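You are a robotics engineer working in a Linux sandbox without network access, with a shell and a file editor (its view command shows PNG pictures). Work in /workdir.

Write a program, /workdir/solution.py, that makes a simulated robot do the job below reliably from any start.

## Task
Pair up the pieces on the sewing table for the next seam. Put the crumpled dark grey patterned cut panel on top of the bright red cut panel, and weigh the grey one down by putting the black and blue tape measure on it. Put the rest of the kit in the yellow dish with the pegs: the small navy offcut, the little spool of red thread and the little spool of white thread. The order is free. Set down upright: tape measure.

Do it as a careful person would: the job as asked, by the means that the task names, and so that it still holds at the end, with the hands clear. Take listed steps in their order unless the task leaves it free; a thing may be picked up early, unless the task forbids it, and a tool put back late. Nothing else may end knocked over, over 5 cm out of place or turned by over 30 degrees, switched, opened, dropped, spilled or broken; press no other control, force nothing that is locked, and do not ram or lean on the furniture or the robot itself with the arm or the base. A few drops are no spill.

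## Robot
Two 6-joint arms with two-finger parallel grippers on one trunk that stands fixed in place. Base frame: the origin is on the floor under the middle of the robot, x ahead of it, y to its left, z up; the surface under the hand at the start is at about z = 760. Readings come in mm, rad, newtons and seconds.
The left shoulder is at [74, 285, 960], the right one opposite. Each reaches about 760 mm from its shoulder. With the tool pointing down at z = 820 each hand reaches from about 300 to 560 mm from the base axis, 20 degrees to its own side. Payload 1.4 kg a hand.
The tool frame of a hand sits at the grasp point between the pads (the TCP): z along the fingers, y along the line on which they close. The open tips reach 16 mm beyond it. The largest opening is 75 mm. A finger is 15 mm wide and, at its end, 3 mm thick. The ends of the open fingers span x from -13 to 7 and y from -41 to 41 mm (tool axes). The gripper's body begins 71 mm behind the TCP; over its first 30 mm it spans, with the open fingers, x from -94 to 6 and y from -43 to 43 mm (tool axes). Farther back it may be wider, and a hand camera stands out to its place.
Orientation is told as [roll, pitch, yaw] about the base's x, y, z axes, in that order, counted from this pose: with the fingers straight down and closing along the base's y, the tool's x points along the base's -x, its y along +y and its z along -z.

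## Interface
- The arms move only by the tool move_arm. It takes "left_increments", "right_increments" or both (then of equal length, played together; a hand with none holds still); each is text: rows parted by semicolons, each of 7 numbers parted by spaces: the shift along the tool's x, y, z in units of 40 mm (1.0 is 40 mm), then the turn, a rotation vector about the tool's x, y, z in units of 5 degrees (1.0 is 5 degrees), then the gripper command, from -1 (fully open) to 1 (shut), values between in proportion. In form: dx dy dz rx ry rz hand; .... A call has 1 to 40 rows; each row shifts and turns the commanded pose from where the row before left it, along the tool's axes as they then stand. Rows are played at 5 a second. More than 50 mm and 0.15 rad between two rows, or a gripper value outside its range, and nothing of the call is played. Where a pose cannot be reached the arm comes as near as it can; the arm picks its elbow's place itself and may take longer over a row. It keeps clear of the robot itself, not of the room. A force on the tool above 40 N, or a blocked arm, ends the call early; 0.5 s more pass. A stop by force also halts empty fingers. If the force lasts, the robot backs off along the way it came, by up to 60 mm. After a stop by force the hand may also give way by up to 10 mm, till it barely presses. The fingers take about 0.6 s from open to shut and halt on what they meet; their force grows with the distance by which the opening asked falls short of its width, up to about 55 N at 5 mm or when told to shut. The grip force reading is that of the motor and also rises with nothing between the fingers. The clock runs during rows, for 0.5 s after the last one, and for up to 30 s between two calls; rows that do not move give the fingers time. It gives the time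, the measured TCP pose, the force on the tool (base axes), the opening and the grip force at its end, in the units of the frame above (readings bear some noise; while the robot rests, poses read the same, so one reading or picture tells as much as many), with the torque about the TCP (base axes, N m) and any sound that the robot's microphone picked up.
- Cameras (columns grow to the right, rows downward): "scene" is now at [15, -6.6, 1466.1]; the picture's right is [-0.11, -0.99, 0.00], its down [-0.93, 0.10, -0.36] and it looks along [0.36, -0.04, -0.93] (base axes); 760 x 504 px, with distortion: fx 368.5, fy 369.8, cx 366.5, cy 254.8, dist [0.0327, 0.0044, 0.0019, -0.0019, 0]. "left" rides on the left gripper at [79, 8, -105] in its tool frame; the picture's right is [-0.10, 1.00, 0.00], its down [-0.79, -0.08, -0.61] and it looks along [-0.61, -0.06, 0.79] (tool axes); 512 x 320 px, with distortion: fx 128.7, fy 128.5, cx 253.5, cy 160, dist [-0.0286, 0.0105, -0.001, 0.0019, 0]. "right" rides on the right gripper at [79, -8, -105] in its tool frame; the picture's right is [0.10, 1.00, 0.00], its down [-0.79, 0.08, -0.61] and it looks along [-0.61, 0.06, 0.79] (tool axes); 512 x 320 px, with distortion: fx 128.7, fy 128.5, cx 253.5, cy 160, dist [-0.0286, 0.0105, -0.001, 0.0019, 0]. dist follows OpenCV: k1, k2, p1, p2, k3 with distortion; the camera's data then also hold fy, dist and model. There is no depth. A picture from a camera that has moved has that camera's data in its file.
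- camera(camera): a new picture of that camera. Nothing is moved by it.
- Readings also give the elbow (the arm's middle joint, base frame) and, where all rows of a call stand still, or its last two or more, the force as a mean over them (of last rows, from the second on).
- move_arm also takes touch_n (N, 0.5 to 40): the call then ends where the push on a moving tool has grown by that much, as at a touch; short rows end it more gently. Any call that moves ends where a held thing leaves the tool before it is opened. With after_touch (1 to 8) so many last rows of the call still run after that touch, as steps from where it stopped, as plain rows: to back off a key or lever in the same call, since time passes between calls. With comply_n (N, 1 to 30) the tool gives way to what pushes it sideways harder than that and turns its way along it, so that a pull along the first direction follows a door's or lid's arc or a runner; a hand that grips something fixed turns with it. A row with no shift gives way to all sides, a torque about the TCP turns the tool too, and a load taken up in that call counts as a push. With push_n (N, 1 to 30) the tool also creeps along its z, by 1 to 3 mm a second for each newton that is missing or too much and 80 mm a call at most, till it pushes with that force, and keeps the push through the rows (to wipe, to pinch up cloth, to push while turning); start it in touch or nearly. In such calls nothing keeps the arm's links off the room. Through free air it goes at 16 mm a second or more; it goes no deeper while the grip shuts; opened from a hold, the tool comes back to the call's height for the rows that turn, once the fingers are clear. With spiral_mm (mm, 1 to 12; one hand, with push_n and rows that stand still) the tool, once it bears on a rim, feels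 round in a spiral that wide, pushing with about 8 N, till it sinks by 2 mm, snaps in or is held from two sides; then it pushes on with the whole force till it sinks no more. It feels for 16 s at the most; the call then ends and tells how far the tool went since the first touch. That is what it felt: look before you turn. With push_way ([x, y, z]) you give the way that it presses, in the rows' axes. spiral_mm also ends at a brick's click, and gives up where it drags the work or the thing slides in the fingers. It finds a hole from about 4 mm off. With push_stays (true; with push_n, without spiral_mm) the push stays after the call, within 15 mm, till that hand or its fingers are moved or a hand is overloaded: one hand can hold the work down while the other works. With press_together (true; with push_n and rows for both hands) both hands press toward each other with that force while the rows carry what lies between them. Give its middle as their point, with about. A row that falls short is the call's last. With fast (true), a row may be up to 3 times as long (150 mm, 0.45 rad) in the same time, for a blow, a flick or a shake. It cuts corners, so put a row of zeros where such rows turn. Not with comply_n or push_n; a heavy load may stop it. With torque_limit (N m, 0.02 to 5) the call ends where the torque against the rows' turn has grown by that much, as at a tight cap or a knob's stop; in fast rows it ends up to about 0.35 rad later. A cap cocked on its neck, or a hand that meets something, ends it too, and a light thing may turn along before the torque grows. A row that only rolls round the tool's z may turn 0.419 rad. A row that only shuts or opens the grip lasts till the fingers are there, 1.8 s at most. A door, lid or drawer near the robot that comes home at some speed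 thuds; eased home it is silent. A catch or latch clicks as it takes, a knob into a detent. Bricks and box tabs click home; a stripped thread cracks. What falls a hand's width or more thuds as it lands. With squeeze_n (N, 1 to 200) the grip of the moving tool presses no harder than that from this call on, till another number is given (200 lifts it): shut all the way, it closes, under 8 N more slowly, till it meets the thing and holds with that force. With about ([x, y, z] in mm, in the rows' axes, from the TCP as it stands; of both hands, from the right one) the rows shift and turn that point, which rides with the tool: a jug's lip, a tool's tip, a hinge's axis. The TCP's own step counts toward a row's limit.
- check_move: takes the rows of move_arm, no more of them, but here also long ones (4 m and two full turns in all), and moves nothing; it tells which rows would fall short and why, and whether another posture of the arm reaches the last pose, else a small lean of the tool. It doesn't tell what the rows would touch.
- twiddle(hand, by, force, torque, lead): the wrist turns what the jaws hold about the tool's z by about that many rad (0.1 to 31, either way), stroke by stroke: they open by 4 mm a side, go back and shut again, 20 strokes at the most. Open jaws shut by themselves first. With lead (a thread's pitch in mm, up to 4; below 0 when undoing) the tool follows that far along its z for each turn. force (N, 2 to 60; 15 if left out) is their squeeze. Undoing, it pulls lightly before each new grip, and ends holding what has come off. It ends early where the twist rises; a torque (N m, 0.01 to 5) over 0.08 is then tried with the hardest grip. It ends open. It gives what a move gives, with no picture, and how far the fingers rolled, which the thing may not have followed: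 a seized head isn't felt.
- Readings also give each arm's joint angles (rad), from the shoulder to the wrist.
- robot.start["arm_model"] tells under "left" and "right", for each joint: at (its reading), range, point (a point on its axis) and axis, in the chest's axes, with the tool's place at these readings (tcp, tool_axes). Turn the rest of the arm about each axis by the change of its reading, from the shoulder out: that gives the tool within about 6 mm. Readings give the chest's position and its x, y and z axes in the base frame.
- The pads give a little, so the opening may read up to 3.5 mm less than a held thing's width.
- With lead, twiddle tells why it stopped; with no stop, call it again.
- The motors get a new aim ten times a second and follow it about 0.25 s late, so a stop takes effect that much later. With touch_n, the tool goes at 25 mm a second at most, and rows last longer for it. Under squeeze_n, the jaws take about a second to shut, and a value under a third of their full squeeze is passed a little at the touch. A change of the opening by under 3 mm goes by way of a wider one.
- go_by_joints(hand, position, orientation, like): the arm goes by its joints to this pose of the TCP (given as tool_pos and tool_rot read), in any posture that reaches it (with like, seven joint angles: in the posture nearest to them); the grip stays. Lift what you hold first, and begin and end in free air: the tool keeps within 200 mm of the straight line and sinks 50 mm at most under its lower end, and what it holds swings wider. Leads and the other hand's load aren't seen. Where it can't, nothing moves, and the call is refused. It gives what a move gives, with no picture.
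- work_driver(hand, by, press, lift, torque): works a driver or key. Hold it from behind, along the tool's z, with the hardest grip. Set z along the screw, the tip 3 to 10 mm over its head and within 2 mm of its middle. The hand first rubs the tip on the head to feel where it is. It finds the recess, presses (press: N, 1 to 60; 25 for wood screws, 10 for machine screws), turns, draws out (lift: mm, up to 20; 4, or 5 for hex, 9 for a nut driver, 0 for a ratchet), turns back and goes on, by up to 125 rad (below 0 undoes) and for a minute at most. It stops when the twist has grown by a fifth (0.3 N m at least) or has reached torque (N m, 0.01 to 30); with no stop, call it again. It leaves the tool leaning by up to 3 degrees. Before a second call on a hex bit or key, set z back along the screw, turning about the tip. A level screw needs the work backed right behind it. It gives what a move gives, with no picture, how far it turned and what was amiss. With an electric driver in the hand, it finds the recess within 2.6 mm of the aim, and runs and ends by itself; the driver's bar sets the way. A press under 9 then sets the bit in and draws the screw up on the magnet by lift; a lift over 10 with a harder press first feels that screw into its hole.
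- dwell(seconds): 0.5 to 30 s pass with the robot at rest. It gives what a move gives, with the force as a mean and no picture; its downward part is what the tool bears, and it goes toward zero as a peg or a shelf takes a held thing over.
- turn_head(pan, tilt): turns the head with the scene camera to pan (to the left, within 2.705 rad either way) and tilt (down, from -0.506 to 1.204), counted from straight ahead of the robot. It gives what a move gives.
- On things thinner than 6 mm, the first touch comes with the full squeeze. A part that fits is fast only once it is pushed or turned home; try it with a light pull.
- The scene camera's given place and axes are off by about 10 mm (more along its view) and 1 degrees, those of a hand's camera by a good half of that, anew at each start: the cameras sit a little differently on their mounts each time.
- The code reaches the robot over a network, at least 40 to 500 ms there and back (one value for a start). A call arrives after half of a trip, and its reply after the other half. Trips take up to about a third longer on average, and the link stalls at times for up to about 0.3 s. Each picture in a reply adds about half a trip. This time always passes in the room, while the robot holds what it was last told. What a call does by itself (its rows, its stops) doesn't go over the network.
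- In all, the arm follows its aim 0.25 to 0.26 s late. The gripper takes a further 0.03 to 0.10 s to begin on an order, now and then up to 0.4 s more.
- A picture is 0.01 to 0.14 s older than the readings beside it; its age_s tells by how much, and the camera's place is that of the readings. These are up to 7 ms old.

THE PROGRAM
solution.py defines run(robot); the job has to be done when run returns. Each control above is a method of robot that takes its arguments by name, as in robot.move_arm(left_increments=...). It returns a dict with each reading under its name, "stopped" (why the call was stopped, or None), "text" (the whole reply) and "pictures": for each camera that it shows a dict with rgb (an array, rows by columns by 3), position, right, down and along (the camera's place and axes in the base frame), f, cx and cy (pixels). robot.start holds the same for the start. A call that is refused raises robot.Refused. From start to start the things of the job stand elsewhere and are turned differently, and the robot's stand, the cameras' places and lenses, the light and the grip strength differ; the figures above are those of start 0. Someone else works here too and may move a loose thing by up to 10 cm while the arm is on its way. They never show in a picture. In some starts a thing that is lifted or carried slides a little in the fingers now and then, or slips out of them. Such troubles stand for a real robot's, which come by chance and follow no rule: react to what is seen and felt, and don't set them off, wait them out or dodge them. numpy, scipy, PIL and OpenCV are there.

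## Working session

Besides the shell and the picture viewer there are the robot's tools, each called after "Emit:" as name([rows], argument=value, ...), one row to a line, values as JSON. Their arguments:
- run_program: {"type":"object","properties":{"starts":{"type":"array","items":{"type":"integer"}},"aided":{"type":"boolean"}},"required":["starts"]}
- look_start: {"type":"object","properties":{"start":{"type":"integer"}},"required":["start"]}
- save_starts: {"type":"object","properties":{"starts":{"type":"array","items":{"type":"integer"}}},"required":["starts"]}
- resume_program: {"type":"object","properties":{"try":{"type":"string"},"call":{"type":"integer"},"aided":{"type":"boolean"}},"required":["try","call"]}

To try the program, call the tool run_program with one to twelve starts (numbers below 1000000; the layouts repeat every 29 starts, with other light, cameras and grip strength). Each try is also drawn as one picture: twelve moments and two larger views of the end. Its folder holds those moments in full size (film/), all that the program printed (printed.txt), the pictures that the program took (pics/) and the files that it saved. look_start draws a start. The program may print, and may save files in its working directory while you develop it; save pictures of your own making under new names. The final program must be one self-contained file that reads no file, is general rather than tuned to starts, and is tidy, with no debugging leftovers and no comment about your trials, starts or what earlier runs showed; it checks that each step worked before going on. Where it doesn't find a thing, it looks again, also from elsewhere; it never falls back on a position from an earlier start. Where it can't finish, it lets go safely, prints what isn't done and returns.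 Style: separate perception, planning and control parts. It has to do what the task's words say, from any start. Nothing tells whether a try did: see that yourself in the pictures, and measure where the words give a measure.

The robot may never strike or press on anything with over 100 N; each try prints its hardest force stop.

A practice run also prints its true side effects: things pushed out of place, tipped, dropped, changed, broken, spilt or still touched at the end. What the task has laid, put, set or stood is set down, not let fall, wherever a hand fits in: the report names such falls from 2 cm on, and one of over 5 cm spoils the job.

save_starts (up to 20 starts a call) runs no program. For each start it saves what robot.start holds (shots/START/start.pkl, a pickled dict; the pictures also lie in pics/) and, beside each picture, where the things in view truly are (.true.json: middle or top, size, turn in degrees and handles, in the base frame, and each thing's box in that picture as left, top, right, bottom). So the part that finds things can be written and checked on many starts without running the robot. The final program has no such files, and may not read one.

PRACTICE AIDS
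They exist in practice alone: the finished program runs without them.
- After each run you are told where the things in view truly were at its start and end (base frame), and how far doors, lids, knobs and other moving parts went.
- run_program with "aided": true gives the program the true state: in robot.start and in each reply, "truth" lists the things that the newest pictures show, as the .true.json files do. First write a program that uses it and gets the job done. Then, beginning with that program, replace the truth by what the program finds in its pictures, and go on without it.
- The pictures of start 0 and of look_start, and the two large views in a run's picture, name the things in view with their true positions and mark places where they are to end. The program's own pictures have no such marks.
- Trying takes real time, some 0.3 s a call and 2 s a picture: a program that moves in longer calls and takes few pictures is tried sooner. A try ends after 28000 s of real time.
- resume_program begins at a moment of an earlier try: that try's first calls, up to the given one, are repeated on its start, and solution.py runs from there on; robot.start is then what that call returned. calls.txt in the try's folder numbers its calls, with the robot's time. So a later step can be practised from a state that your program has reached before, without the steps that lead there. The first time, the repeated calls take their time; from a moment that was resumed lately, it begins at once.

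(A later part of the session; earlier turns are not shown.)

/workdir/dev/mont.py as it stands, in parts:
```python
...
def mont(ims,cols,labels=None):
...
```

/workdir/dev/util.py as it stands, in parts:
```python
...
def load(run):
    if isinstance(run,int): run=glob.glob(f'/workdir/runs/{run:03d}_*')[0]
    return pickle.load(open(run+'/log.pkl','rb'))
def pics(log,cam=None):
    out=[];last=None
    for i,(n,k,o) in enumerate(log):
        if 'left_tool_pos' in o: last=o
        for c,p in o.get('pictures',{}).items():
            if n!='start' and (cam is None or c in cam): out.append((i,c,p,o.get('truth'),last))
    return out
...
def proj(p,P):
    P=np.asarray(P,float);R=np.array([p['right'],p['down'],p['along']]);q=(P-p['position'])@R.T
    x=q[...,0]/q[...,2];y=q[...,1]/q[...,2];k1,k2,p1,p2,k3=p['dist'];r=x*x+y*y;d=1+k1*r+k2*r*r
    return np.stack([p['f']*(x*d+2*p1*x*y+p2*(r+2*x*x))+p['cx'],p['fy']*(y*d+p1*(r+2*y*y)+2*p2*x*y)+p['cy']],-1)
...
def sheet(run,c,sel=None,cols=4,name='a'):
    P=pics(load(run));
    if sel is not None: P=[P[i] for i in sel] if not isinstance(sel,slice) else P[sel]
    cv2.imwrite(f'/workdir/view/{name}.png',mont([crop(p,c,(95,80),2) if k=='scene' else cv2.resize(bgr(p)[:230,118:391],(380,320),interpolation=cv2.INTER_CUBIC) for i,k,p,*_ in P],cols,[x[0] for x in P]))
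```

```bash
cd /workdir; head -52 runs/006_start1/printed.txt | cut -c1-210;python3 -c "
from dev.util import *
sheet(6,[450,100,760],slice(1,17))"
```

```text
49.1 right cmd [ 300. -350.  950.] err [-2.3  0.4  1.4] [ 0.2  0.3 -0.8] F [-3.8  0.5 -0.9] w 74.9 0.0 
52.6 right cmd [ 459. -171.  883.] err [ 1.1 -1.5  3.7] [ 0.4 -0.5 -0.7] F [1.8 0.9 0.3] w 74.9 0.0 
55.1 right cmd [ 459. -171.  793.] err [3.6 2.1 7.1] [ 0.4 -0.6 -0.5] F [-0.5 -0.9  2.4] w 74.9 0.1 
56.7 right cmd [ 459. -171.  793.] err [2.1 1.2 5.7] [ 0.3 -0.5 -0.4] F [-0.9 -1.4  1.9] w 32.2 50.1 
   T tape measure [460.0, -171.0, 793.0]    1 -80.0
59.2 right cmd [ 459. -171.  903.] err [ -2.7  -1.2 -15. ] [-0.6  1.8 -0.3] F [-3.2 -1.1 -5.6] w 32.2 49.9 
   T tape measure [456.0, -173.0, 882.0]    2 -80.0
61.7 right cmd [344. 104. 890.] err [ 23.1 -39.1  -4.9] [ 1.8 -0.9  2.2] F [ -7.6 -10.6  -5.8] w 32.2 50.0 
   T tape measure [371.0, 62.0, 878.0]    2 -88.0
64.7 right cmd [344. 104. 830.] err [ 16.6 -48.1 -10.2] [-0.6  1.   2. ] F [ 3.6  6.5 -1.9] w 32.2 49.7 
66.2 right cmd [344. 104. 815.] err [ 16.2 -48.9  -7.5] [-0.5  1.   2. ] F [ 3.9  5.8 -2.5] w 32.2 50.4 
67.6 right cmd [344. 104. 805.] err [ 16.9 -47.7  -1.4] [-0.2  0.7  2. ] F [ 2.4  4.3 -0.1] w 32.2 50.0 
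68.9 right cmd [344. 104. 798.] err [ 17.  -48.7   5.3] [-0.4  0.7  2. ] F [5.3 7.4 2.9] w 32.2 50.6 
70.2 right cmd [344. 104. 792.] err [ 16.3 -50.3  10.7] [-0.7  0.7  2. ] F [3.5 5.3 3.7] w 32.2 50.2 
71.5 right cmd [344. 104. 786.] err [ 16.3 -51.8  15.9] [-1.1  0.6  2. ] F [4.6 6.1 6.1] w 31.8 50.4 
   T tape measure [363.0, 46.0, 796.0]    2 -89.0
72.8 right cmd [344. 104. 786.] err [ 21.  -46.2  10.4] [ 0.4 -0.5  1.9] F [ 0.2 -0.5  2.4] w 45.1 0.1 
   T tape measure [363.0, 43.0, 795.0]    2 -89.0
74.3 right cmd [344. 104. 786.] err [ 21.  -46.2   8.1] [ 0.4 -0.6  2. ] F [-3.5 -4.5  0.2] w 74.9 0.0 
77.0 right cmd [344. 104. 896.] err [ 28.6 -37.    7.2] [ 3.6 -3.   2. ] F [-6.  -7.9 -3.3] w 74.9 0.1 
   T grey cut panel [343.0, 105.0, 772.0] [[253.0, 129.0, 777.0], [305.0, 71.0, 786.0], [427.0, 132.0, 765.0], [414.0, 132.0, 774.0]] 791.0 0.39  
   T tape measure [363.0, 43.0, 795.0]    2 -89.0
real 89.51034498214722
80.5 right cmd [ 290. -143.  890.] err [ 28.7 -49.6   0.1] [-0.3  0.4  2.2] F [ 5.4  1.3 -0.5] w 74.9 0.0 
82.0 right cmd [ 290. -143.  810.] err [ 30.4 -49.2   4.5] [ 0.  -0.7  1.8] F [0.3 1.2 1. ] w 39.9 0.1 
84.2 right cmd [ 290. -143.  780.] err [ 30.4 -48.9  18.5] [ 0.  -0.6  1.8] F [-1.3  0.2 12.2] w 39.9 0.7 
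85.4 right cmd [ 290. -143.  772.] err [ 30.4 -48.9  25.4] [ 0.  -0.6  1.7] F [-3.4 -1.8 19.2] w 39.9 0.9 
86.7 right cmd [ 290. -143.  764.] err [ 30.5 -48.7  32.7] [ 0.  -0.5  1.8] F [-3.9 -1.1 23.8] w 39.9 0.1 
88.0 right cmd [ 290. -143.  756.] err [ 30.5 -48.6  40.2] [-0.2 -0.2  1.8] F [-2.8  0.1 28.8] w 39.9 0.1 
89.3 right cmd [ 290. -143.  756.] err [ 29.5 -51.8  18.4] [-0.6 -0.   1.9] F [ 1.7 -0.4 15.2] w 0.0 38.7 
   T navy offcut [292.0, -140.0, 761.0] [[255.0, -110.0, 760.0], [258.0, -169.0, 762.0], [328.0, -171.0, 760.0], [324.0, -112.0, 766.0]] 766.0 1.0  
91.8 right cmd [ 290. -143.  870.] err [ 26.8 -52.2  -3.9] [-0.5  0.3  1.9] F [ 0.2 -0.3 -2.8] w 0.0 38.7 
   T navy offcut [294.0, -141.0, 761.0] [[254.0, -116.0, 760.0], [265.0, -174.0, 763.0], [334.0, -167.0, 760.0], [322.0, -109.0, 765.0]] 765.0 1.0  
93.6 right cmd [ 296. -260.  860.] err [ 32.9 -49.2   0.2] [-0.3 -0.2  1.6] F [ 3.2 -0.2 -0.7] w 0.0 38.6 
95.6 right cmd [ 296. -260.  797.] err [ 34.2 -49.6   2.7] [-0.3 -0.8  1.6] F [-0.4  1.   1.3] w 0.0 38.2 
   T navy offcut [294.0, -141.0, 761.0] [[254.0, -116.0, 760.0], [265.0, -174.0, 763.0], [334.0, -167.0, 760.0], [322.0, -109.0, 765.0]] 765.0 1.0  
97.0 right cmd [ 296. -260.  797.] err [ 32.5 -49.6   3. ] [-0.3 -0.4  1.6] F [-0.3  1.2  2.1] w 35.0 0.1 
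99.2 right cmd [ 296. -260.  887.] err [ 30.  -50.4  -4.6] [-0.2  0.8  1.6] F [ 0.9  0.  -1.4] w 35.0 0.1 
   T navy offcut [294.0, -141.0, 761.0] [[254.0, -116.0, 760.0], [265.0, -174.0, 763.0], [334.0, -167.0, 760.0], [322.0, -109.0, 765.0]] 765.0 1.0  
   T peg dish [277.0, -367.0, 772.0]    0 -152.0
   T clothes peg [394.0, -208.0, 766.0]    90 -151.0
   T clothes peg [316.0, -157.0, 766.0]    180 123.0
   T clothes peg [351.0, -149.0, 765.0]    0 83.0
real 139.80724930763245
101.4 right cmd [ 478. -340.  871.] err [ -8.  -25.4  10.2] [-0.2  2.6  2. ] F [3.5 0.5 1.5] w 54.9 0.0 stopped in row 6 (right hand): the arm was blocked (forearm on something outside); the commanded pose is n
104.0 right cmd [ 478. -340.  784.] err [ 23.9 -30.6  71.1] [-1.9 -8.   2. ] F [-11.7   2.6  14.3] w 54.9 0.0 
107.1 right cmd [ 478. -340.  784.] err [ 24.4 -30.6  70.7] [-2.  -8.3  1.9] F [-14.9   2.8  12.6] w 0.0 28.5 
108.3 right cmd [ 478. -340.  881.] err [ 18.6 -29.  -22.1] [-1.7 -6.9  2.1] F [-0.6  0.2  1.1] w 0.0 29.1 stopped in row 3 (right hand): the arm was blocked; the commanded pose is now the measured one
   T thread spool [406.0, -291.0, 781.0]    0 -15.0
   T thread spool [497.0, -285.0, 781.0]    0 131.0
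110.2 right cmd [ 309. -300.  870.] err [ 20.9 -35.1 -49.7] [-1.4 -6.6  2.3] F [ 5.8 -2.  -1. ] w 0.0 29.1 
112.8 right cmd [ 309. -300.  796.] err [ 30.4 -33.  -12.3] [-0.6 -6.5  2.2] F [0.3 1.4 2.5] w 0.0 0.1 stopped in row 10 (right hand): the force on the tool passed its limit at 40 N (the readings are from after
```

View /workdir/view/a.png

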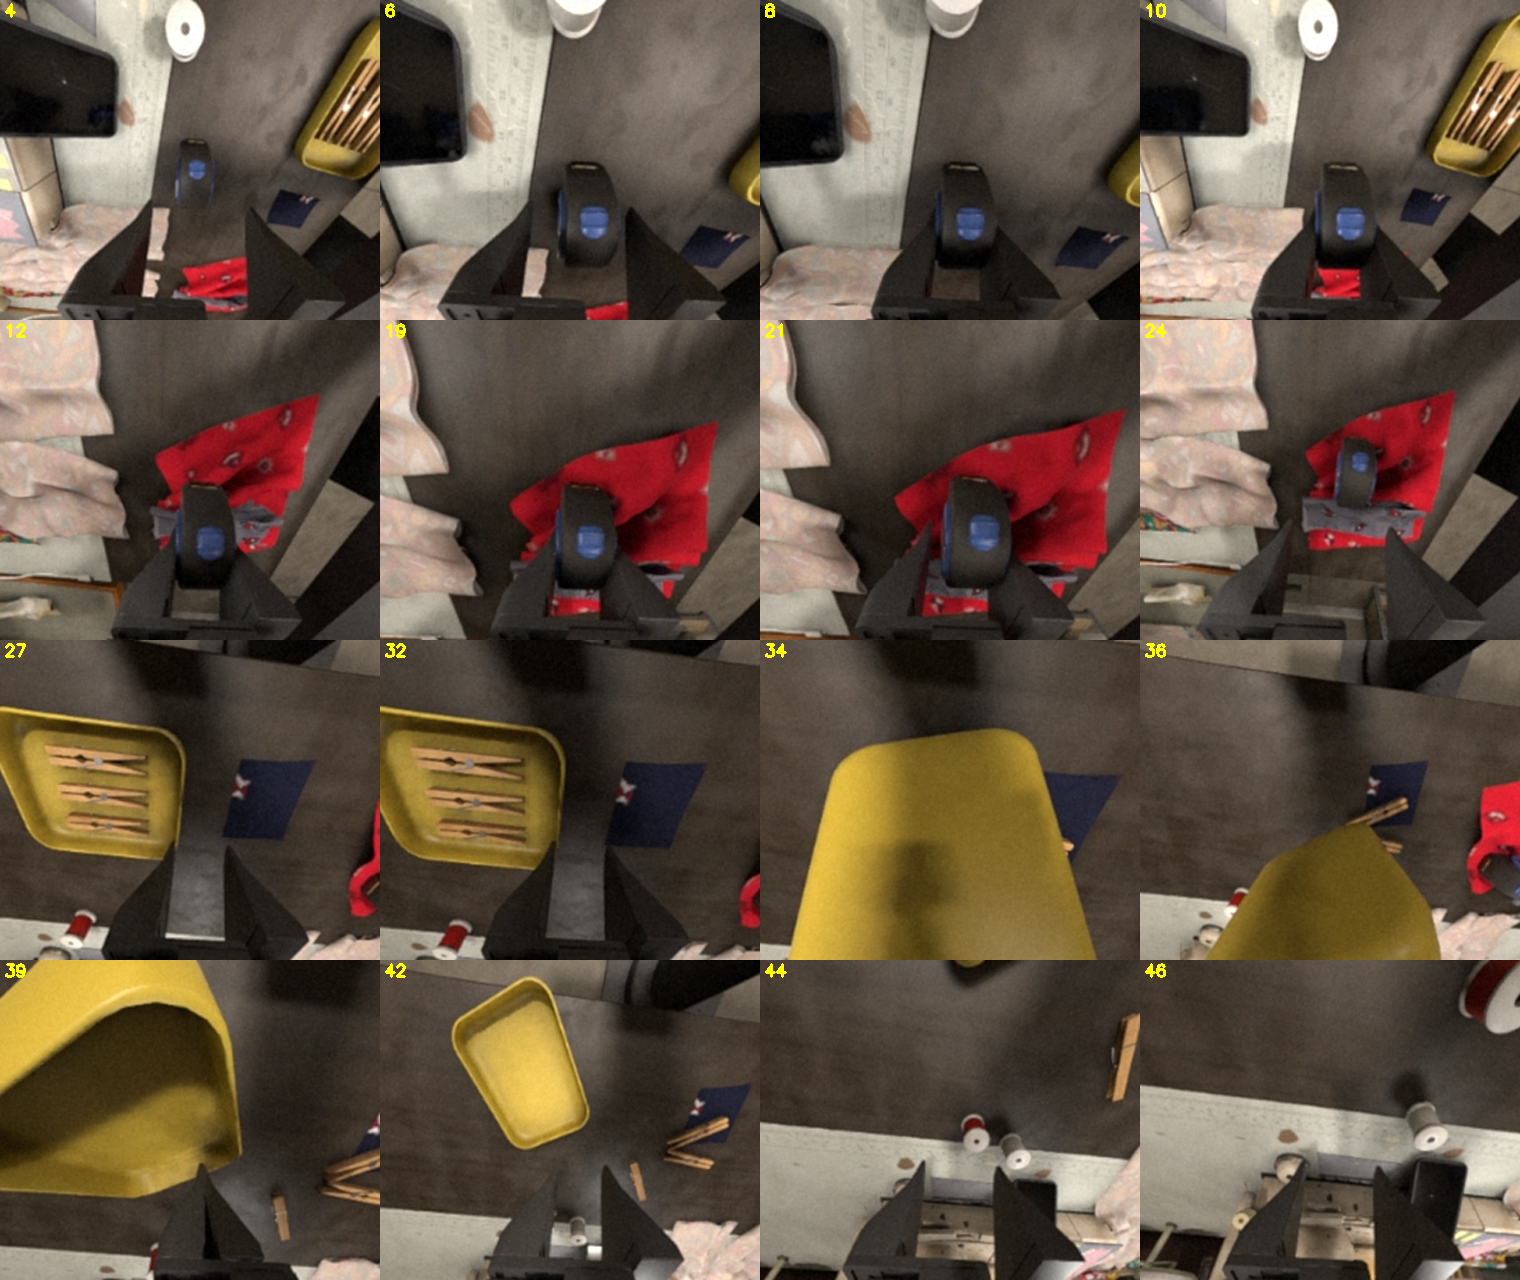

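```bash
cd /workdir; python3 -c "
from dev.util import *
L=load(6)
base=set(L[2][2].keys())
for i,(n,k,o) in enumerate(L):
    if n=='move_arm':
        ex={a:o[a] for a in o if a not in base}
        if ex or o['stopped']: print(i,ex,o['stopped'])
print(L[11][2]['text'][:200]);print(L[11][2]['text'][-400:])
P=pics(L)
def bp(im):
    g=np.log(im.astype(np.float32).mean(2)+8)
    d=cv2.GaussianBlur(g,(0,0),2)-cv2.GaussianBlur(g,(0,0),9)
    return cv2.cvtColor(np.uint8(np.clip(128+d*1500,0,255)),cv2.COLOR_GRAY2BGR)
ims=[top(P[k][2],xr=(600,150),yr=(50,-450)) for k in (0,1,9)]
cv2.imwrite('view/a.png',mont(ims+[bp(i) for i in ims],3))
"
```

```text
7 {'left_mean force': [0.14, -1.62, -1.2], 'right_mean force': [0.05, -0.15, 1.79]} None
11 {'right hand out of reach, approached as far as the arm can': 'row 8 (row 8: joint 4 at its end (1 is at the shoulder); short by 18.0 mm and 0.017 rad)'} None
13 {'left_mean force': [0.46, -1.02, -1.5], 'right_mean force': [4.49, 6.71, -2.52]} None
14 {'left_mean force': [0.42, -0.9, -1.23], 'right_mean force': [5.28, 6.77, -1.66]} None
15 {'left_mean force': [0.6, -1.23, -1.35], 'right_mean force': [2.28, 3.31, 0.36]} None
16 {'left_mean force': [0.24, -1.34, -1.06], 'right_mean force': [5.06, 6.6, 2.99]} None
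17 {'left_mean force': [0.11, -1.26, -1.09], 'right_mean force': [3.35, 4.57, 4.53]} None
18 {'left_mean force': [0.13, -0.92, -1.01], 'right_mean force': [4.0, 5.42, 6.73]} None
20 {'left_mean force': [0.15, -0.66, -1.3], 'right_mean force': [1.51, 2.46, 2.37]} None
22 {'left_mean force': [0.39, -1.09, -0.97], 'right_mean force': [-1.89, -2.08, 1.15]} None
28 {'left_mean force': [0.18, -0.57, -0.71], 'right_mean force': [-1.31, -0.43, 13.27]} None
29 {'left_mean force': [0.17, -1.03, -1.18], 'right_mean force': [-3.37, -0.85, 18.85]} None
30 {'left_mean force': [0.07, -1.18, -0.39], 'right_mean force': [-3.03, -0.66, 24.05]} None
31 {'left_mean force': [0.23, -1.06, -0.92], 'right_mean force': [-2.77, -0.93, 29.31]} None
33 {'left_mean force': [0.15, -1.08, -0.73], 'right_mean force': [-0.39, -0.59, 19.93]} None
40 {'left_mean force': [-0.07, -0.74, -0.94], 'right_mean force': [-1.04, 0.5, 1.78]} None
43 {'the right forearm leant on something, up to 57 N': '', 'stops so far': 1, 'stopped in row 6 (right hand)': 'the arm was blocked (forearm on something outside); the commanded pose is now the measured one'} stopped in row 6 (right hand): the arm was blocked (forearm on something outside); the commanded pose is now the measured one
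45 {'the right forearm leant on something, up to 29 N': '', 'stops so far': 1} None
47 {'left_mean force': [0.17, -0.15, -0.13], 'right_mean force': [-14.49, 2.88, 12.84], 'the right forearm leant on something, up to 27 N': '', 'stops so far': 1} None
48 {'the right forearm leant on something, up to 27 N': '', 'stops so far': 2, 'stopped in row 3 (right hand)': 'the arm was blocked; the commanded pose is now the measured one'} stopped in row 3 (right hand): the arm was blocked; the commanded pose is now the measured one
50 {'stops so far': 2} None
51 {'left_mean force': [0.46, 0.25, 0.68], 'right_mean force': [-10.38, 3.92, 38.63], 'stops so far': '3, the hardest at 40 N', 'stopped in row 10 (right hand)': 'the force on the tool passed its limit at 40 N (the readings are from after the stop); the commanded pose is now the measured one'} stopped in row 10 (right hand): the force on the tool passed its limit at 40 N (the readings are from after the stop); the commanded pose is now the measured one
53 {'left_mean force': [-0.09, -0.3, -0.02], 'right_mean force': [0.39, 0.07, 1.36], 'stops so far': '3, the hardest at 40 N'} None
54 {'stops so far': '3, the hardest at 40 N'} None
56 {'stops so far': '3, the hardest at 40 N'} None
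58 {'stops so far': '3, the hardest at 40 N'} None
60 {'left_mean force': [0.02, -0.29, -0.17], 'right_mean force': [-3.25, -0.35, 1.26], 'the right forearm leant on something, up to 4 N': '', 'stops so far': '3, the hardest at 40 N'} None
61 {'stops so far': '3, the hardest at 40 N'} None
63 {'stops so far': '3, the hardest at 40 N'} None
64 {'left_mean force': [0.23, -0.24, 0.01], 'right_mean force': [-1.7, 1.06, 6.19], 'stops so far': '3, the hardest at 40 N'} None
66 {'left_mean force': [0.37, -0.05, -0.05], 'right_mean force': [-0.58, -2.36, 2.55], 'stops so far': '3, the hardest at 40 N'} None
67 {'stops so far': '3, the hardest at 40 N'} None
69 {"left joints allow a turn about the tool's z of": [2.094, -2.094], 'stops so far': '3, the hardest at 40 N'} None
clock: 61.7
left_tool_pos: [108.8, 515.0, 977.7]
left_tool_rot: [0.003, -0.001, 1.354]
left_wrist_force: [0.1, -0.9, -0.8]
left_wrist_torque: [0.03, -0.05, 0.08]
left_gripper_width: 45.1
left_gripper_
, 1.47, 1.564, -0.682]
right_elbow: [212.0, -97.1, 1083.0]
right hand out of reach, approached as far as the arm can: row 8 (row 8: joint 4 at its end (1 is at the shoulder); short by 18.0 mm and 0.017 rad)
right joints allow a turn about the tool's z of: [0.0, -1.396]
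chest position: [0.0, -0.0, 960.0]
chest axes: [[1.0, 0.0, 0.0], [0.0, 1.0, 0.0], [0.0, 0.0, 1.0]]
head pan, tilt: [-0.002, 1.049]
```

View /workdir/view/a.png

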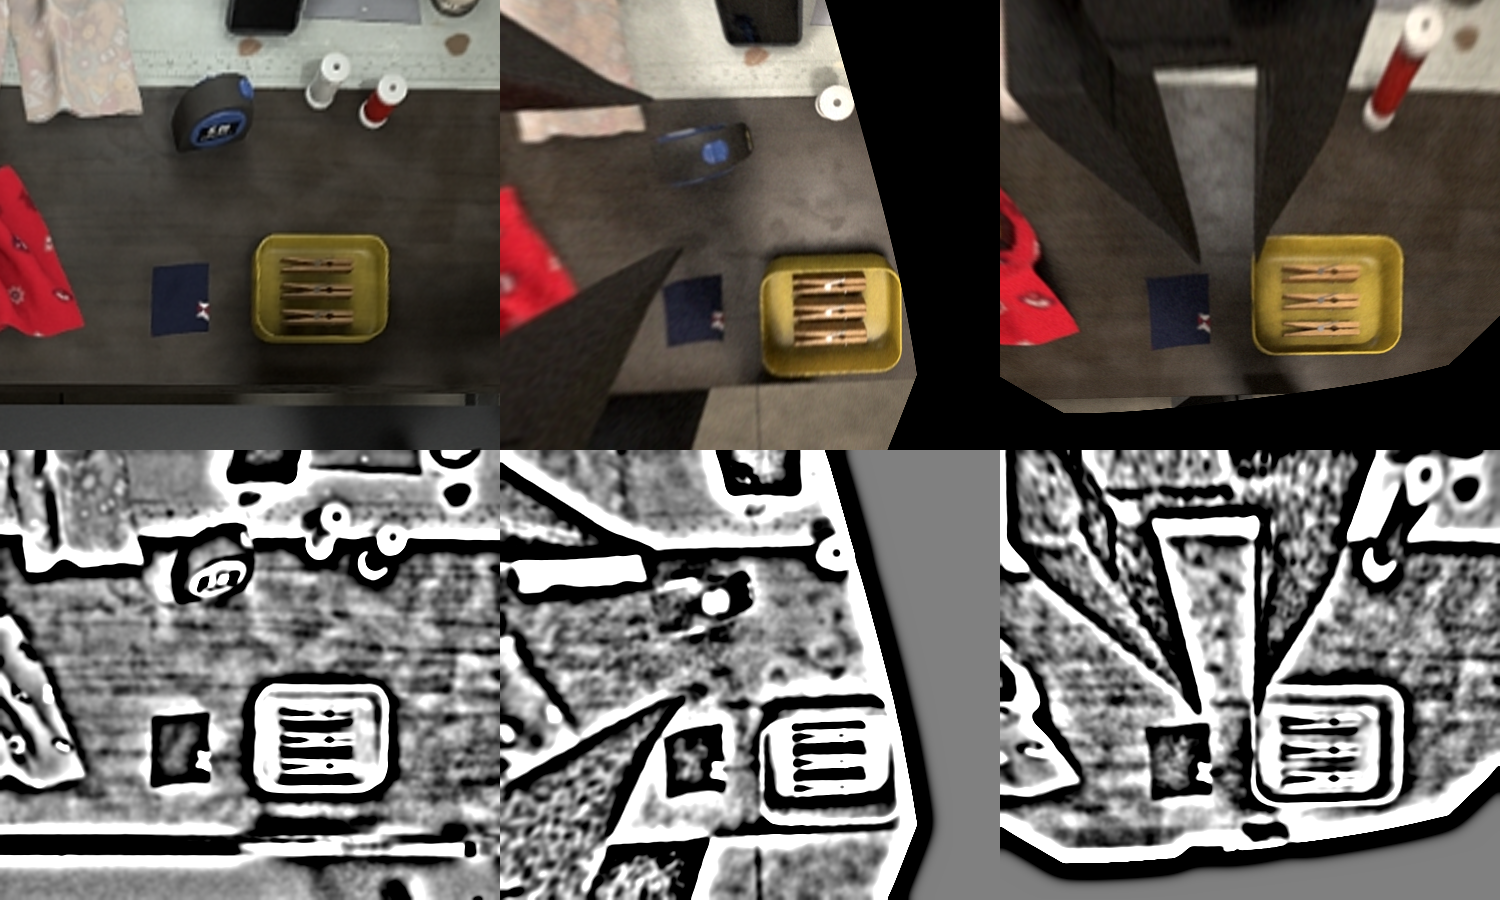

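```bash
cd /workdir; mkdir -p src; cat > src/a_common.py <<'E'
"""Pair up two cut panels under a tape measure and tidy the rest of the kit into the peg dish.

Parts: shared geometry, perception, planning, control and the job itself.
Lengths are in mm and angles in degrees, in the robot's base frame, unless said otherwise.
A pose of a hand is an array [x, y, z, yaw, lean, roll]: yaw is the way the hand faces (from its
camera to its fingers), lean tips the fingers that way and roll tips them to the side.
"""
import itertools
from dataclasses import dataclass, field, replace

import cv2
import numpy as np
from scipy import ndimage, optimize
from scipy.spatial.transform import Rotation

# ======================================================================================
# Shared geometry
# ======================================================================================

TABLE_Z = 760.0
FULL_OPENING = 75.0
TIP_REACH = 16.0
UP = np.array([0.0, 0.0, 1.0])
FINGERS_DOWN = np.diag([-1.0, 1.0, -1.0])
SIDE = {"left": 1, "right": -1}

TAPE_SIZE = (72.0, 32.0, 67.0)
SPOOL_SIZE = (28.0, 28.0, 43.0)
DISH_SIZE = (130.0, 100.0, 25.0)


def wrap(angle, period=360.0):
    return (angle + period / 2) % period - period / 2


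def heading(yaw):
    """The level unit vector that points along yaw."""
    yaw = np.radians(yaw)
    return np.stack([np.cos(yaw), np.sin(yaw), 0 * yaw], -1)


def bearing(vector):
    return np.degrees(np.arctan2(vector[..., 1], vector[..., 0]))


def unit(vector):
    return vector / np.maximum(np.linalg.norm(vector, axis=-1, keepdims=True), 1e-9)


def tool_axes(pose):
    """The tool's axes, as columns, at one pose or many."""
    angles = np.asarray(pose)[..., [3, 5, 4]] * [1, 1, -1]
    turn = Rotation.from_euler("ZXY", angles.reshape(-1, 3), degrees=True).as_matrix()
    return (turn @ FINGERS_DOWN).reshape(angles.shape + (3,))


def pose_of(position, axes, near_yaw):
    yaw, roll, pitch = Rotation.from_matrix(axes @ FINGERS_DOWN).as_euler("ZXY", degrees=True)
    return np.array([*position, near_yaw + wrap(yaw - near_yaw), -pitch, roll])


def shifted(pose, offset):
    moved = np.array(pose, float)
    moved[..., :3] += offset
    return moved


@dataclass
class Thing:
    """A thing on the table, as the upright box around it; yaw is the way of its first size."""
    name: str
    centre: np.ndarray
    size: tuple
    yaw: float = 0.0
    upright: bool = True

    @property
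    def top(self):
        return self.centre[2] + self.size[2] / 2

    def local(self, points):
        axes = np.array([heading(self.yaw), heading(self.yaw + 90), UP])
        return (points - self.centre) @ axes.T

    def distance(self, points):
        """The distance of points from the box, below zero inside it."""
        excess = np.abs(self.local(points)) - np.array(self.size) / 2
        return np.linalg.norm(np.maximum(excess, 0), axis=-1) + np.minimum(excess.max(-1), 0)


@dataclass
class Seam:
    """The line on which the dark front board meets the pale top that bears the machine."""
    normal: np.ndarray
    offset: float

    def depth(self, points):
        return points @ self.normal - self.offset
E
cat > src/c_plan.py <<'E'


# ======================================================================================
# Planning
# ======================================================================================

MOUNT = Thing("robot's mounting plate", np.array([0.0, 0.0, 880.0]), (320.0, 800.0, 30.0))
MACHINE_FRONT = 85.0     # free depth behind the seam, at any height
CLUTTER_FRONT = 45.0     # free depth behind the seam, close to the table
CLUTTER_HEIGHT = 50.0
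HOVER = 90.0
TRAVEL_Z = TABLE_Z + 135.0


class Kinematics:
    """Closed-form inverse kinematics of one arm, with the sizes from the robot's own model."""

    JOINT_MARGIN = 0.07
    LEAST_BEND = 0.42

    def __init__(self, start, hand):
        model = start["arm_model"][hand]
        point = np.array(model["point"]) + start["chest position"]
        axis, angle = np.array(model["axis"]), np.array(model["at"])
        wrist = point[5] + axis[5] * ((point[4] - point[5]) @ axis[5])
        upper, fore = point[3] - point[1], point[4] - point[3]
        self.hand = hand
        self.base = np.array([*point[0, :2], point[1, 2]])
        self.shoulder = np.linalg.norm(point[1] - self.base)
        self.upper, self.fore = np.linalg.norm(upper), np.linalg.norm(fore)
        self.neck = np.linalg.norm(wrist - point[4])
        self.wrist = (wrist - model["tcp"] - start["chest position"]) @ np.array(model["tool_axes"])
        self.straight_elbow = angle[3] - np.arccos(unit(upper) @ unit(fore))
        self.limits = np.array(model["range"])[[0, 1, 3, 4, 5, 6]]

    def azimuth(self, position):
        return bearing(position[..., :3] - self.base)

    def solve(self, poses):
        """Whether each pose is reached, and points on the wrist, whose motor juts out ahead."""
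        axes = tool_axes(poses)
        wrist = poses[..., :3] + axes @ self.wrist
        azimuth = self.azimuth(wrist)
        out, across = heading(azimuth), heading(azimuth + 90)
        sideways = (axes[..., 2] * across).sum(-1)
        neck = unit(axes[..., 2] - sideways[..., None] * across)
        ahead = np.cross(neck, across)
        knuckle = wrist - self.neck * neck
        radius = ((knuckle - self.base) * out).sum(-1) - self.shoulder
        height = knuckle[..., 2] - self.base[2]
        cosine = (radius**2 + height**2 - self.upper**2 - self.fore**2) / (2 * self.upper * self.fore)
        bend = np.arccos(np.clip(cosine, -1, 1))
        lift = np.arctan2(radius, height) - np.arctan2(
            self.fore * np.sin(bend), self.upper + self.fore * np.cos(bend))
        elbow = bend + self.straight_elbow
        pitch = np.pi - np.arctan2((neck * out).sum(-1), -neck[..., 2]) - lift - elbow
        spin = np.arctan2(-(axes[..., 1] * ahead).sum(-1), -(axes[..., 0] * ahead).sum(-1))
        side = SIDE[self.hand]
        joints = np.stack([-side * np.radians(azimuth), lift, elbow, pitch,
                           np.pi / 2 + side * np.arcsin(sideways), side * spin], -1)
        slack = np.minimum(joints - self.limits[:, 0], self.limits[:, 1] - joints).min(-1)
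        reached = (slack > self.JOINT_MARGIN) & (bend > self.LEAST_BEND)
        outline = [wrist + reach * ahead + 33 * way
                   for reach in (50, 100) for way in (neck, -neck, across, -across)]
        return reached, np.stack(outline + [knuckle + 45 * ahead], -2), joints

    def folded(self, azimuth, radius=240.0):
        """A pose high over the table and close to the arm's base."""
        position = self.base + radius * heading(azimuth)
        return np.array([*position[:2], TABLE_Z + 215, azimuth, 0, 0])

    @property
    def parked(self):
        return self.folded(80.0 * SIDE[self.hand])


def finger_points(opening):
    return np.array([[x, side * (opening / 2 + thickness), z]
                     for z, back, full in ((16, -13, 3), (0, -25, 7), (-20, -42, 11), (-45, -65, 16))
                     for x in np.linspace(7, back, 3) for side in (-1, 1) for thickness in (0, full)])


def body_points(opening):
    """Points on the gripper's body and on its camera."""
    half = max(45, opening / 2 + 21)
    body = itertools.product((6, -27, -60, -94), np.linspace(-half, half, 5), (-71, -101))
    motor = itertools.product((-9, -79), (-30, 30), (-135, -170, -200))
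    camera = itertools.product((62, 102), (-25, 0, 25), (-90, -130))
    return np.array([*body, *motor, *camera, (35, 0, -130), (10, 0, -145)])


def placed(points, poses):
    """Tool points in the base frame, for one pose or many."""
    return poses[..., None, :3] + points @ np.swapaxes(tool_axes(poses), -1, -2)


def backed_off(poses, rise):
    """Poses raised by rise, half way between straight up and back along the fingers."""
    way = UP - tool_axes(poses)[..., 2]
    return shifted(poses, rise * way / way[..., 2:])


def line(start, end, step=25.0, turn=6.0):
    """Poses evenly spaced from start (left out) to end."""
    change = end - start
    count = max(1, np.linalg.norm(change[:3]) / step, np.abs(change[3:]).sum() / turn)
    return start + np.linspace(0, 1, int(np.ceil(count)) + 1)[1:, None] * change


@dataclass
class Space:
    """What an arm has to keep clear of. Without a seam the machine is taken to be far off."""
    arm: Kinematics
    things: list
    seam: Seam = None

    def risk(self, poses, opening, load=None):
        """Zero for roomy poses, growing as gaps get narrow, infinite for impossible ones."""
        reached, wrist, _ = self.arm.solve(poses)
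        fingers = placed(finger_points(opening), poses)
        if load is not None:
            fingers = np.concatenate([fingers, poses[..., None, :3] + load], -2)
        body = placed(body_points(opening), poses)
        whole = np.concatenate([fingers, body, wrist], -2)
        gaps = [(MOUNT.distance(whole), 8, 25), (body[..., 2] - TABLE_Z, 10, 30)]
        for thing in self.things:
            gaps += [(thing.distance(fingers), -2, 12), (thing.distance(body), 4, 25)]
        if self.seam:
            depth, height = self.seam.depth(whole), whole[..., 2] - TABLE_Z
            gaps += [(MACHINE_FRONT - depth, 0, 45),
                     (np.maximum(CLUTTER_FRONT - depth, height - CLUTTER_HEIGHT), -25, 15)]
        risk = np.where(reached, 0.0, np.inf)
        for gap, least, roomy in gaps:
            narrow = np.maximum(roomy - gap.min(-1), 0) / (roomy - least)
            risk = risk + np.where(narrow > 1, np.inf, 10 * narrow**2)
        return risk

    def approach_risk(self, poses, opening, rise=HOVER):
        """The worst risk on the way down to each pose, with some reach to spare for corrections."""
        risk = np.max([self.risk(backed_off(poses, h), opening) for h in np.linspace(0, rise, 5)], 0)
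        outward = heading(self.arm.azimuth(poses))
        for spare, h in itertools.product((10, 25), (0, rise)):
            risk = risk + 2.0 * ~self.arm.solve(shifted(backed_off(poses, h), spare * outward))[0]
        return risk

    def route(self, start, goal, opening, load=None):
        """The waypoints of a short and roomy way to goal, or None."""
        first, last = self.arm.azimuth(start), self.arm.azimuth(goal)
        stops = 2 + int(abs(last - first) // 30)
        arcs = [[self.arm.folded(a, r) for a in np.linspace(first, last, stops)] for r in (240, 300)]
        middle = (start + goal) / 2
        inward = -heading(self.arm.azimuth(middle))
        ways = [[]] + [[shifted(middle, a * UP + b * inward)] for a in (0, 40, 90) for b in (-50, 0, 60)]
        ways += [arc[a:len(arc) - b] for arc in arcs for a in (0, 1) for b in (0, 1)]
        best, best_cost = None, np.inf
        for way in ways:
            corners = [start, *way, goal]
            poses = np.concatenate([line(a, b) for a, b in zip(corners, corners[1:])])
            cost = self.risk(poses, opening, load).sum() + 0.3 * len(poses)
            if cost < best_cost:
                best, best_cost = corners[1:], cost
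        return best


def pose_grid(position, yaws, leans, rolls=(0,)):
    return np.array([[*position, *angles] for angles in itertools.product(yaws, leans, rolls)], float)
E
cat > dev/layouts.py <<'E'
import json,pickle
import numpy as np
def layout(i,S):
    T={}
    for c in ['scene','left','right']:
        for t in json.load(open(f'/workdir/shots/{i}/pics/000_{c}.true.json'))['things']:
            T[(t['name'],tuple(t['centre']))]=t
    return from_truth(list(T.values()),S.Thing,S.Seam,S.heading)
E
cat > dev/truth.py <<'E'
def from_truth(L,Thing,Seam,heading):
    out={};k=0
    for t in L:
        n=t['name'];c=np.array(t['centre'])
        if n=='peg dish': out['dish']=Thing('dish',c,tuple(t['size']),t['yaw']); ty=t['yaw']+90
        if n=='tape measure': out['tape']=Thing('tape',c,tuple(t['size']),t['yaw'])
        if n=='thread spool': nm=['red spool','white spool'][k];k+=1; out[nm]=Thing(nm,c,tuple(t['size']),0)
    ty=round(ty/45)*45
    for t in L:
        n=t['name'];c=np.array(t['centre'])
        if n=='navy offcut': out['offcut']=Thing('offcut',c,(70,58,5),ty)
        if n=='red cut panel': out['red']=Thing('red',c+[0,0,5],(170,170,30),ty); rc=c
    out['grey']=Thing('grey',rc+250*heading(ty)+101*heading(ty+90),(160,90,26),ty)
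    return out,Seam(heading(ty),rc@heading(ty)+173)
E
cat dev/truth.py >> dev/layouts.py
cat src/a_common.py src/c_plan.py > dev/S.py; python3 -c "
from dev.util import *
import S,time
from S import *
from layouts import layout
np.set_printoptions(precision=3)
st=load(5)[0][2]
K={h:Kinematics(st,h) for h in SIDE};print(vars(K['left']))
for run in (5,6):
  for h in K:
    E=[]
    for n,k,o in load(run):
        if 'left_tool_pos' in o:
            p=pose_of(o[h+'_tool_pos'],Rot.from_euler('xyz',o[h+'_tool_rot']).as_matrix()@FINGERS_DOWN,0)
            E.append(K[h].solve(p)[2]-np.array(o[h+'_joint angles'])[[0,1,3,4,5,6]])
    print(h,np.abs(E).max(0))
print(load(6)[11][2]['right_joint angles'],load(6)[23][2]['right_joint angles'])
np.set_printoptions(precision=0)
for i in range(29):
    T,seam=layout(i,S);o=f'{i} '
    for n in ('red spool','white spool'):
        sp=Space(K['right'],[t for m,t in T.items() if m!=n],seam)
        c=T[n].centre+[0,0,8];az=K['right'].azimuth(c)
        G=pose_grid(c,az+np.arange(-90,91,15),range(0,56,5),(-10,0,10))
        r=sp.approach_risk(G,60);cost=r+abs(G[:,3]-az)/60+abs(G[:,4]-10)/15+abs(G[:,5])/5
        j=cost.argmin();t0=time.time();w=sp.route(K['right'].parked,backed_off(G[j],90),60)
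        o+=f'{G[j]} {r[j]:.1f} {len(w) if w else None}| '
    print(o)
print(time.time()-t0)
"
```

```text
{'hand': 'left', 'base': array([ 60., 300., 960.]), 'shoulder': np.float64(19.964969321288738), 'upper': np.float64(264.0115717160898), 'fore': np.float64(252.25449450901763), 'neck': np.float64(74.03851461257602), 'wrist': array([ -41.041,   -0.07 , -167.044]), 'straight_elbow': np.float64(0.2404661984576857), 'limits': array([[-2.583,  3.019],
       [-1.536,  2.059],
       [ 0.035,  3.054],
       [-1.536,  1.536],
       [ 0.035,  3.107],
       [-2.059,  2.059]])}
left [0.005 0.015 0.028 0.014 0.002 0.006]
right [0.001 0.008 0.005 0.003 0.    0.001]
left [0.001 0.013 0.01  0.005 0.    0.001]
right [0.004 0.016 0.029 0.014 0.002 0.005]
[0.927, 1.086, 0.0, 0.552, 1.47, 1.564, -0.682] [0.923, 1.056, 0.0, 0.534, 1.471, 1.574, -0.682]
0 [ 418. -219.  789.  -17.   20.    0.] 0.4 1| [ 370. -389.  789.  -16.   10.    0.] 0.0 1| 
1 [ 478. -340.  789.   55.   35.    0.] 0.0 1| [ 497. -285.  789.   47.   40.    0.] 0.3 1| 
2 [ 489. -206.  789.  -33.   35.    0.] 0.0 1| [ 397. -495.  789.  -30.   10.    0.] 0.0 1| 
3 [ 467. -313.  789.   -2.   10.    0.] 0.0 1| [ 535. -307.  789.   -1.   30.    0.] 0.0 1| 
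4 [ 446. -435.  789.  -19.   15.    0.] 0.0 1| [ 400. -563.  789.  -38.   10.    0.] 0.0 1| 
5 [ 515. -273.  789.    3.   20.    0.] 0.3 1| [ 490. -459.  789.  -20.   15.    0.] 0.0 1| 
6 [ 416. -512.  789.  -31.   20.    0.] 0.1 1| [ 403. -426.  789.  -20.   15.    0.] 0.3 1| 
7 [ 471. -376.  789.  -10.   25.    0.] 0.0 1| [ 407. -636.  789.  -44.   15.    0.] 0.0 1| 
8 [ 484. -445.  789.   11.   25.    0.] 0.5 1| [ 457. -541.  789.  -31.   20.    0.] 0.0 1| 
9 [ 536. -374.  789.    6.   15.    0.] 0.0 1| [ 588. -361.  789.   -7.   30.    0.] 0.2 1| 
10 [ 595. -155.  789.   45.   30.    0.] 2.1 1| [ 589. -464.  789.  -17.   30.    0.] 0.0 1| 
11 [ 495. -252.  789.    6.   30.    0.] 0.2 1| [ 436. -364.  789.  -10.   10.    0.] 0.2 1| 
12 [ 316. -210.  789.   19.   10.    0.] 0.0 1| [ 437. -424.  789.  -18.   30.    0.] 0.0 1| 
13 [ 345. -318.  789.   71.   10.    0.] 0.0 1| [ 443. -453.  789.  -22.   15.    0.] 0.0 1| 
14 [ 479. -368.  789.   -9.   25.    0.] 0.1 1| [ 447. -503.  789.  -28.   15.    0.] 0.0 1| 
15 [ 317. -195.  789.   22.   10.    0.] 0.0 1| [ 425. -417.  789.  -18.   25.    0.] 0.0 1| 
16 [ 595. -259.  789.   34.   30.    0.] 1.5 1| [ 431. -456.  789.  -68.   10.    0.] 0.0 1| 
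17 [483.  87. 789.  42.  30.   0.] 0.0 1| [ 626. -157.  789.   14.   35.    0.] 0.0 1| 
18 [ 458. -324.  789.   -3.   20.    0.] 0.0 1| [ 483. -436.  789.  -18.   25.    0.] 0.2 1| 
19 [ 475. -425.  789.   43.   30.    0.] 0.0 1| [ 460. -478.  789.  -69.   25.    0.] 0.1 1| 
20 [ 535. -384.  789.  -10.   30.    0.] 0.0 1| [ 458. -429.  789.  -18.   10.    0.] 0.0 1| 
21 [613.  43. 789.   2.  45.  10.] 13.2 1| [711. -97. 789. -73.   0. -10.] inf None| 
22 [ 496. -296.  789.    1.   30.    0.] 0.3 1| [ 423. -289.  789.    2.   10.    0.] 0.0 1| 
23 [ 440. -413.  789.  -17.   30.    0.] 0.1 1| [ 318. -561.  789.  -45.   10.    0.] 0.0 1| 
24 [ 421. -408.  789.  -17.   10.    0.] 0.0 1| [ 378. -558.  789.  -39.   10.    0.] 0.0 1| 
25 [ 434. -238.  789.    9.   10.    0.] 0.1 1| [ 407. -420.  789.  -19.   10.    0.] 0.0 1| 
26 [ 493. -261.  789.    5.   30.    0.] 0.1 1| [ 401. -492.  789.  -29.   10.    0.] 0.0 1| 
27 [ 486. -259.  789.    5.   10.    0.] 0.3 1| [ 473. -404.  789.  -14.   10.    0.] 0.0 1| 
28 [ 425. -271.  789.    5.   25.    0.] 0.0 1| [ 369. -372.  789.  -13.   10.    0.] 0.0 1| 
0.05242729187011719
```

```bash
cd /workdir; python3 -c "
from dev.util import *
import S,time
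from S import *
from layouts import layout
np.set_printoptions(precision=1)
for i in range(0,29,3):
    st=pickle.load(open(f'shots/{i}/start.pkl','rb'));k=Kinematics(st,'right');print(np.array([k.shoulder,k.upper,k.fore,k.neck]),k.wrist)
st=pickle.load(open('shots/21/start.pkl','rb'))
K=Kinematics(st,'right');K.LEAST_BEND=0.33
T,seam=layout(21,S)
n='white spool'
sp=Space(K,[t for m,t in T.items() if m!=n],seam)
for back in (0,8):
  c=T[n].centre+[0,0,10];az=K.azimuth(c)
  G=pose_grid(c,az+np.arange(-150,151,10),range(-60,80,4),range(-60,61,5))
  A=tool_axes(G);G=shifted(G,-back*A[...,2])
  ok=K.solve(G)[0];b=placed(body_points(60),G)[...,2].min(-1)-760
  tilt=np.degrees(np.arcsin(abs(A[:,2,1])))
  for lim in (1,6,11,16,21,31,41):
    m=ok&(tilt<lim)
    if m.any(): j=np.where(m)[0][b[m].argmax()];print(back,lim,G[j],b[j],sp.risk(G[j],60))
"
```

```text
[ 20.  264.  252.2  74. ] [ -44.    -0.1 -166.3]
[ 20.  264.  252.2  74. ] [ -43.6   -0.  -166.4]
[ 20.  264.  252.2  74.1] [ -44.3   -0.  -166.2]
[ 20.  264.  252.2  74. ] [ -42.4    0.1 -166.7]
[ 20.  264.  252.3  74. ] [ -44.    -0.1 -166.3]
[ 20.  264.  252.3  74.1] [ -42.3    0.  -166.8]
[ 20.  264.  252.3  74. ] [ -43.     0.  -166.6]
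[ 20.  264.  252.2  74. ] [ -44.3   -0.1 -166.3]
[ 20.  264.  252.2  74.1] [ -42.3   -0.1 -166.7]
[ 20.  264.  252.3  74. ] [ -43.6   -0.1 -166.4]
0 1 [711.  -97.  791.    7.3  52.    0. ] 6.03243591142359 inf
0 6 [711.  -97.  791.    7.3  52.    0. ] 6.03243591142359 inf
0 11 [711.  -97.  791.    7.3  52.    0. ] 6.03243591142359 inf
0 16 [711.  -97.  791.  -12.7  48.   15. ] 9.481348398887576 inf
0 21 [711.  -97.  791.  -12.7  48.   15. ] 9.481348398887576 inf
0 31 [ 711.   -97.   791.  -102.7  -28.    30. ] 21.572524065122252 1.7755587658235894
0 41 [711.  -97.  791.  -92.7   0.   40. ] 52.60698736743393 0.0
8 1 [705.3 -98.8 796.4  17.3  48.    0. ] 20.77402722447391 6.355475614816569
8 6 [705.3 -98.8 796.4  17.3  48.    0. ] 20.77402722447391 6.355475614816569
8 11 [705.3 -98.8 796.4  17.3  48.    0. ] 20.77402722447391 6.355475614816569
8 16 [705.3 -98.8 796.4  17.3  48.    0. ] 20.77402722447391 6.355475614816569
8 21 [705.1 -96.7 796.4 -22.7  44.   20. ] 22.111344875887198 inf
8 31 [ 706.7  -98.8  797.5 -102.7  -20.    30. ] 41.94739235035422 0.0
8 41 [705.9 -96.8 797.1 -92.7   0.   40. ] 58.735342912385704 0.0
```

```bash
cd /workdir; python3 -c "
from dev.util import *
from S import *
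ims=[]
for i,h in ((0,'left'),(0,'right'),(7,'right'),(46,'right')):
    st=pickle.load(open(f'shots/{i}/start.pkl','rb'));K=Kinematics(st,h);pic=st['pictures']['scene']
    p=pose_of(st[h+'_tool_pos'],Rot.from_euler('xyz',st[h+'_tool_rot']).as_matrix()@FINGERS_DOWN,0)
    im=np.uint8(255*(bgr(pic,3)/255)**.6)
    for P,col in ((placed(finger_points(75),p),(0,255,0)),(placed(body_points(75),p),(0,0,255)),(K.solve(p)[1],(255,255,0)),(st['pictures'][h]['position'][None],(0,255,255))):
        for u in proj(pic,P): cv2.circle(im,tuple(np.int32(u*3+1)),2,col,-1)
    u=np.int32(proj(pic,p[:3]+[0,0,90])*3);y=max(0,u[1]-450);ims.append(im[y:y+760,u[0]-190:u[0]+200])
cv2.imwrite('view/a.png',mont(ims,4))
"
```

```text
(no output)
```

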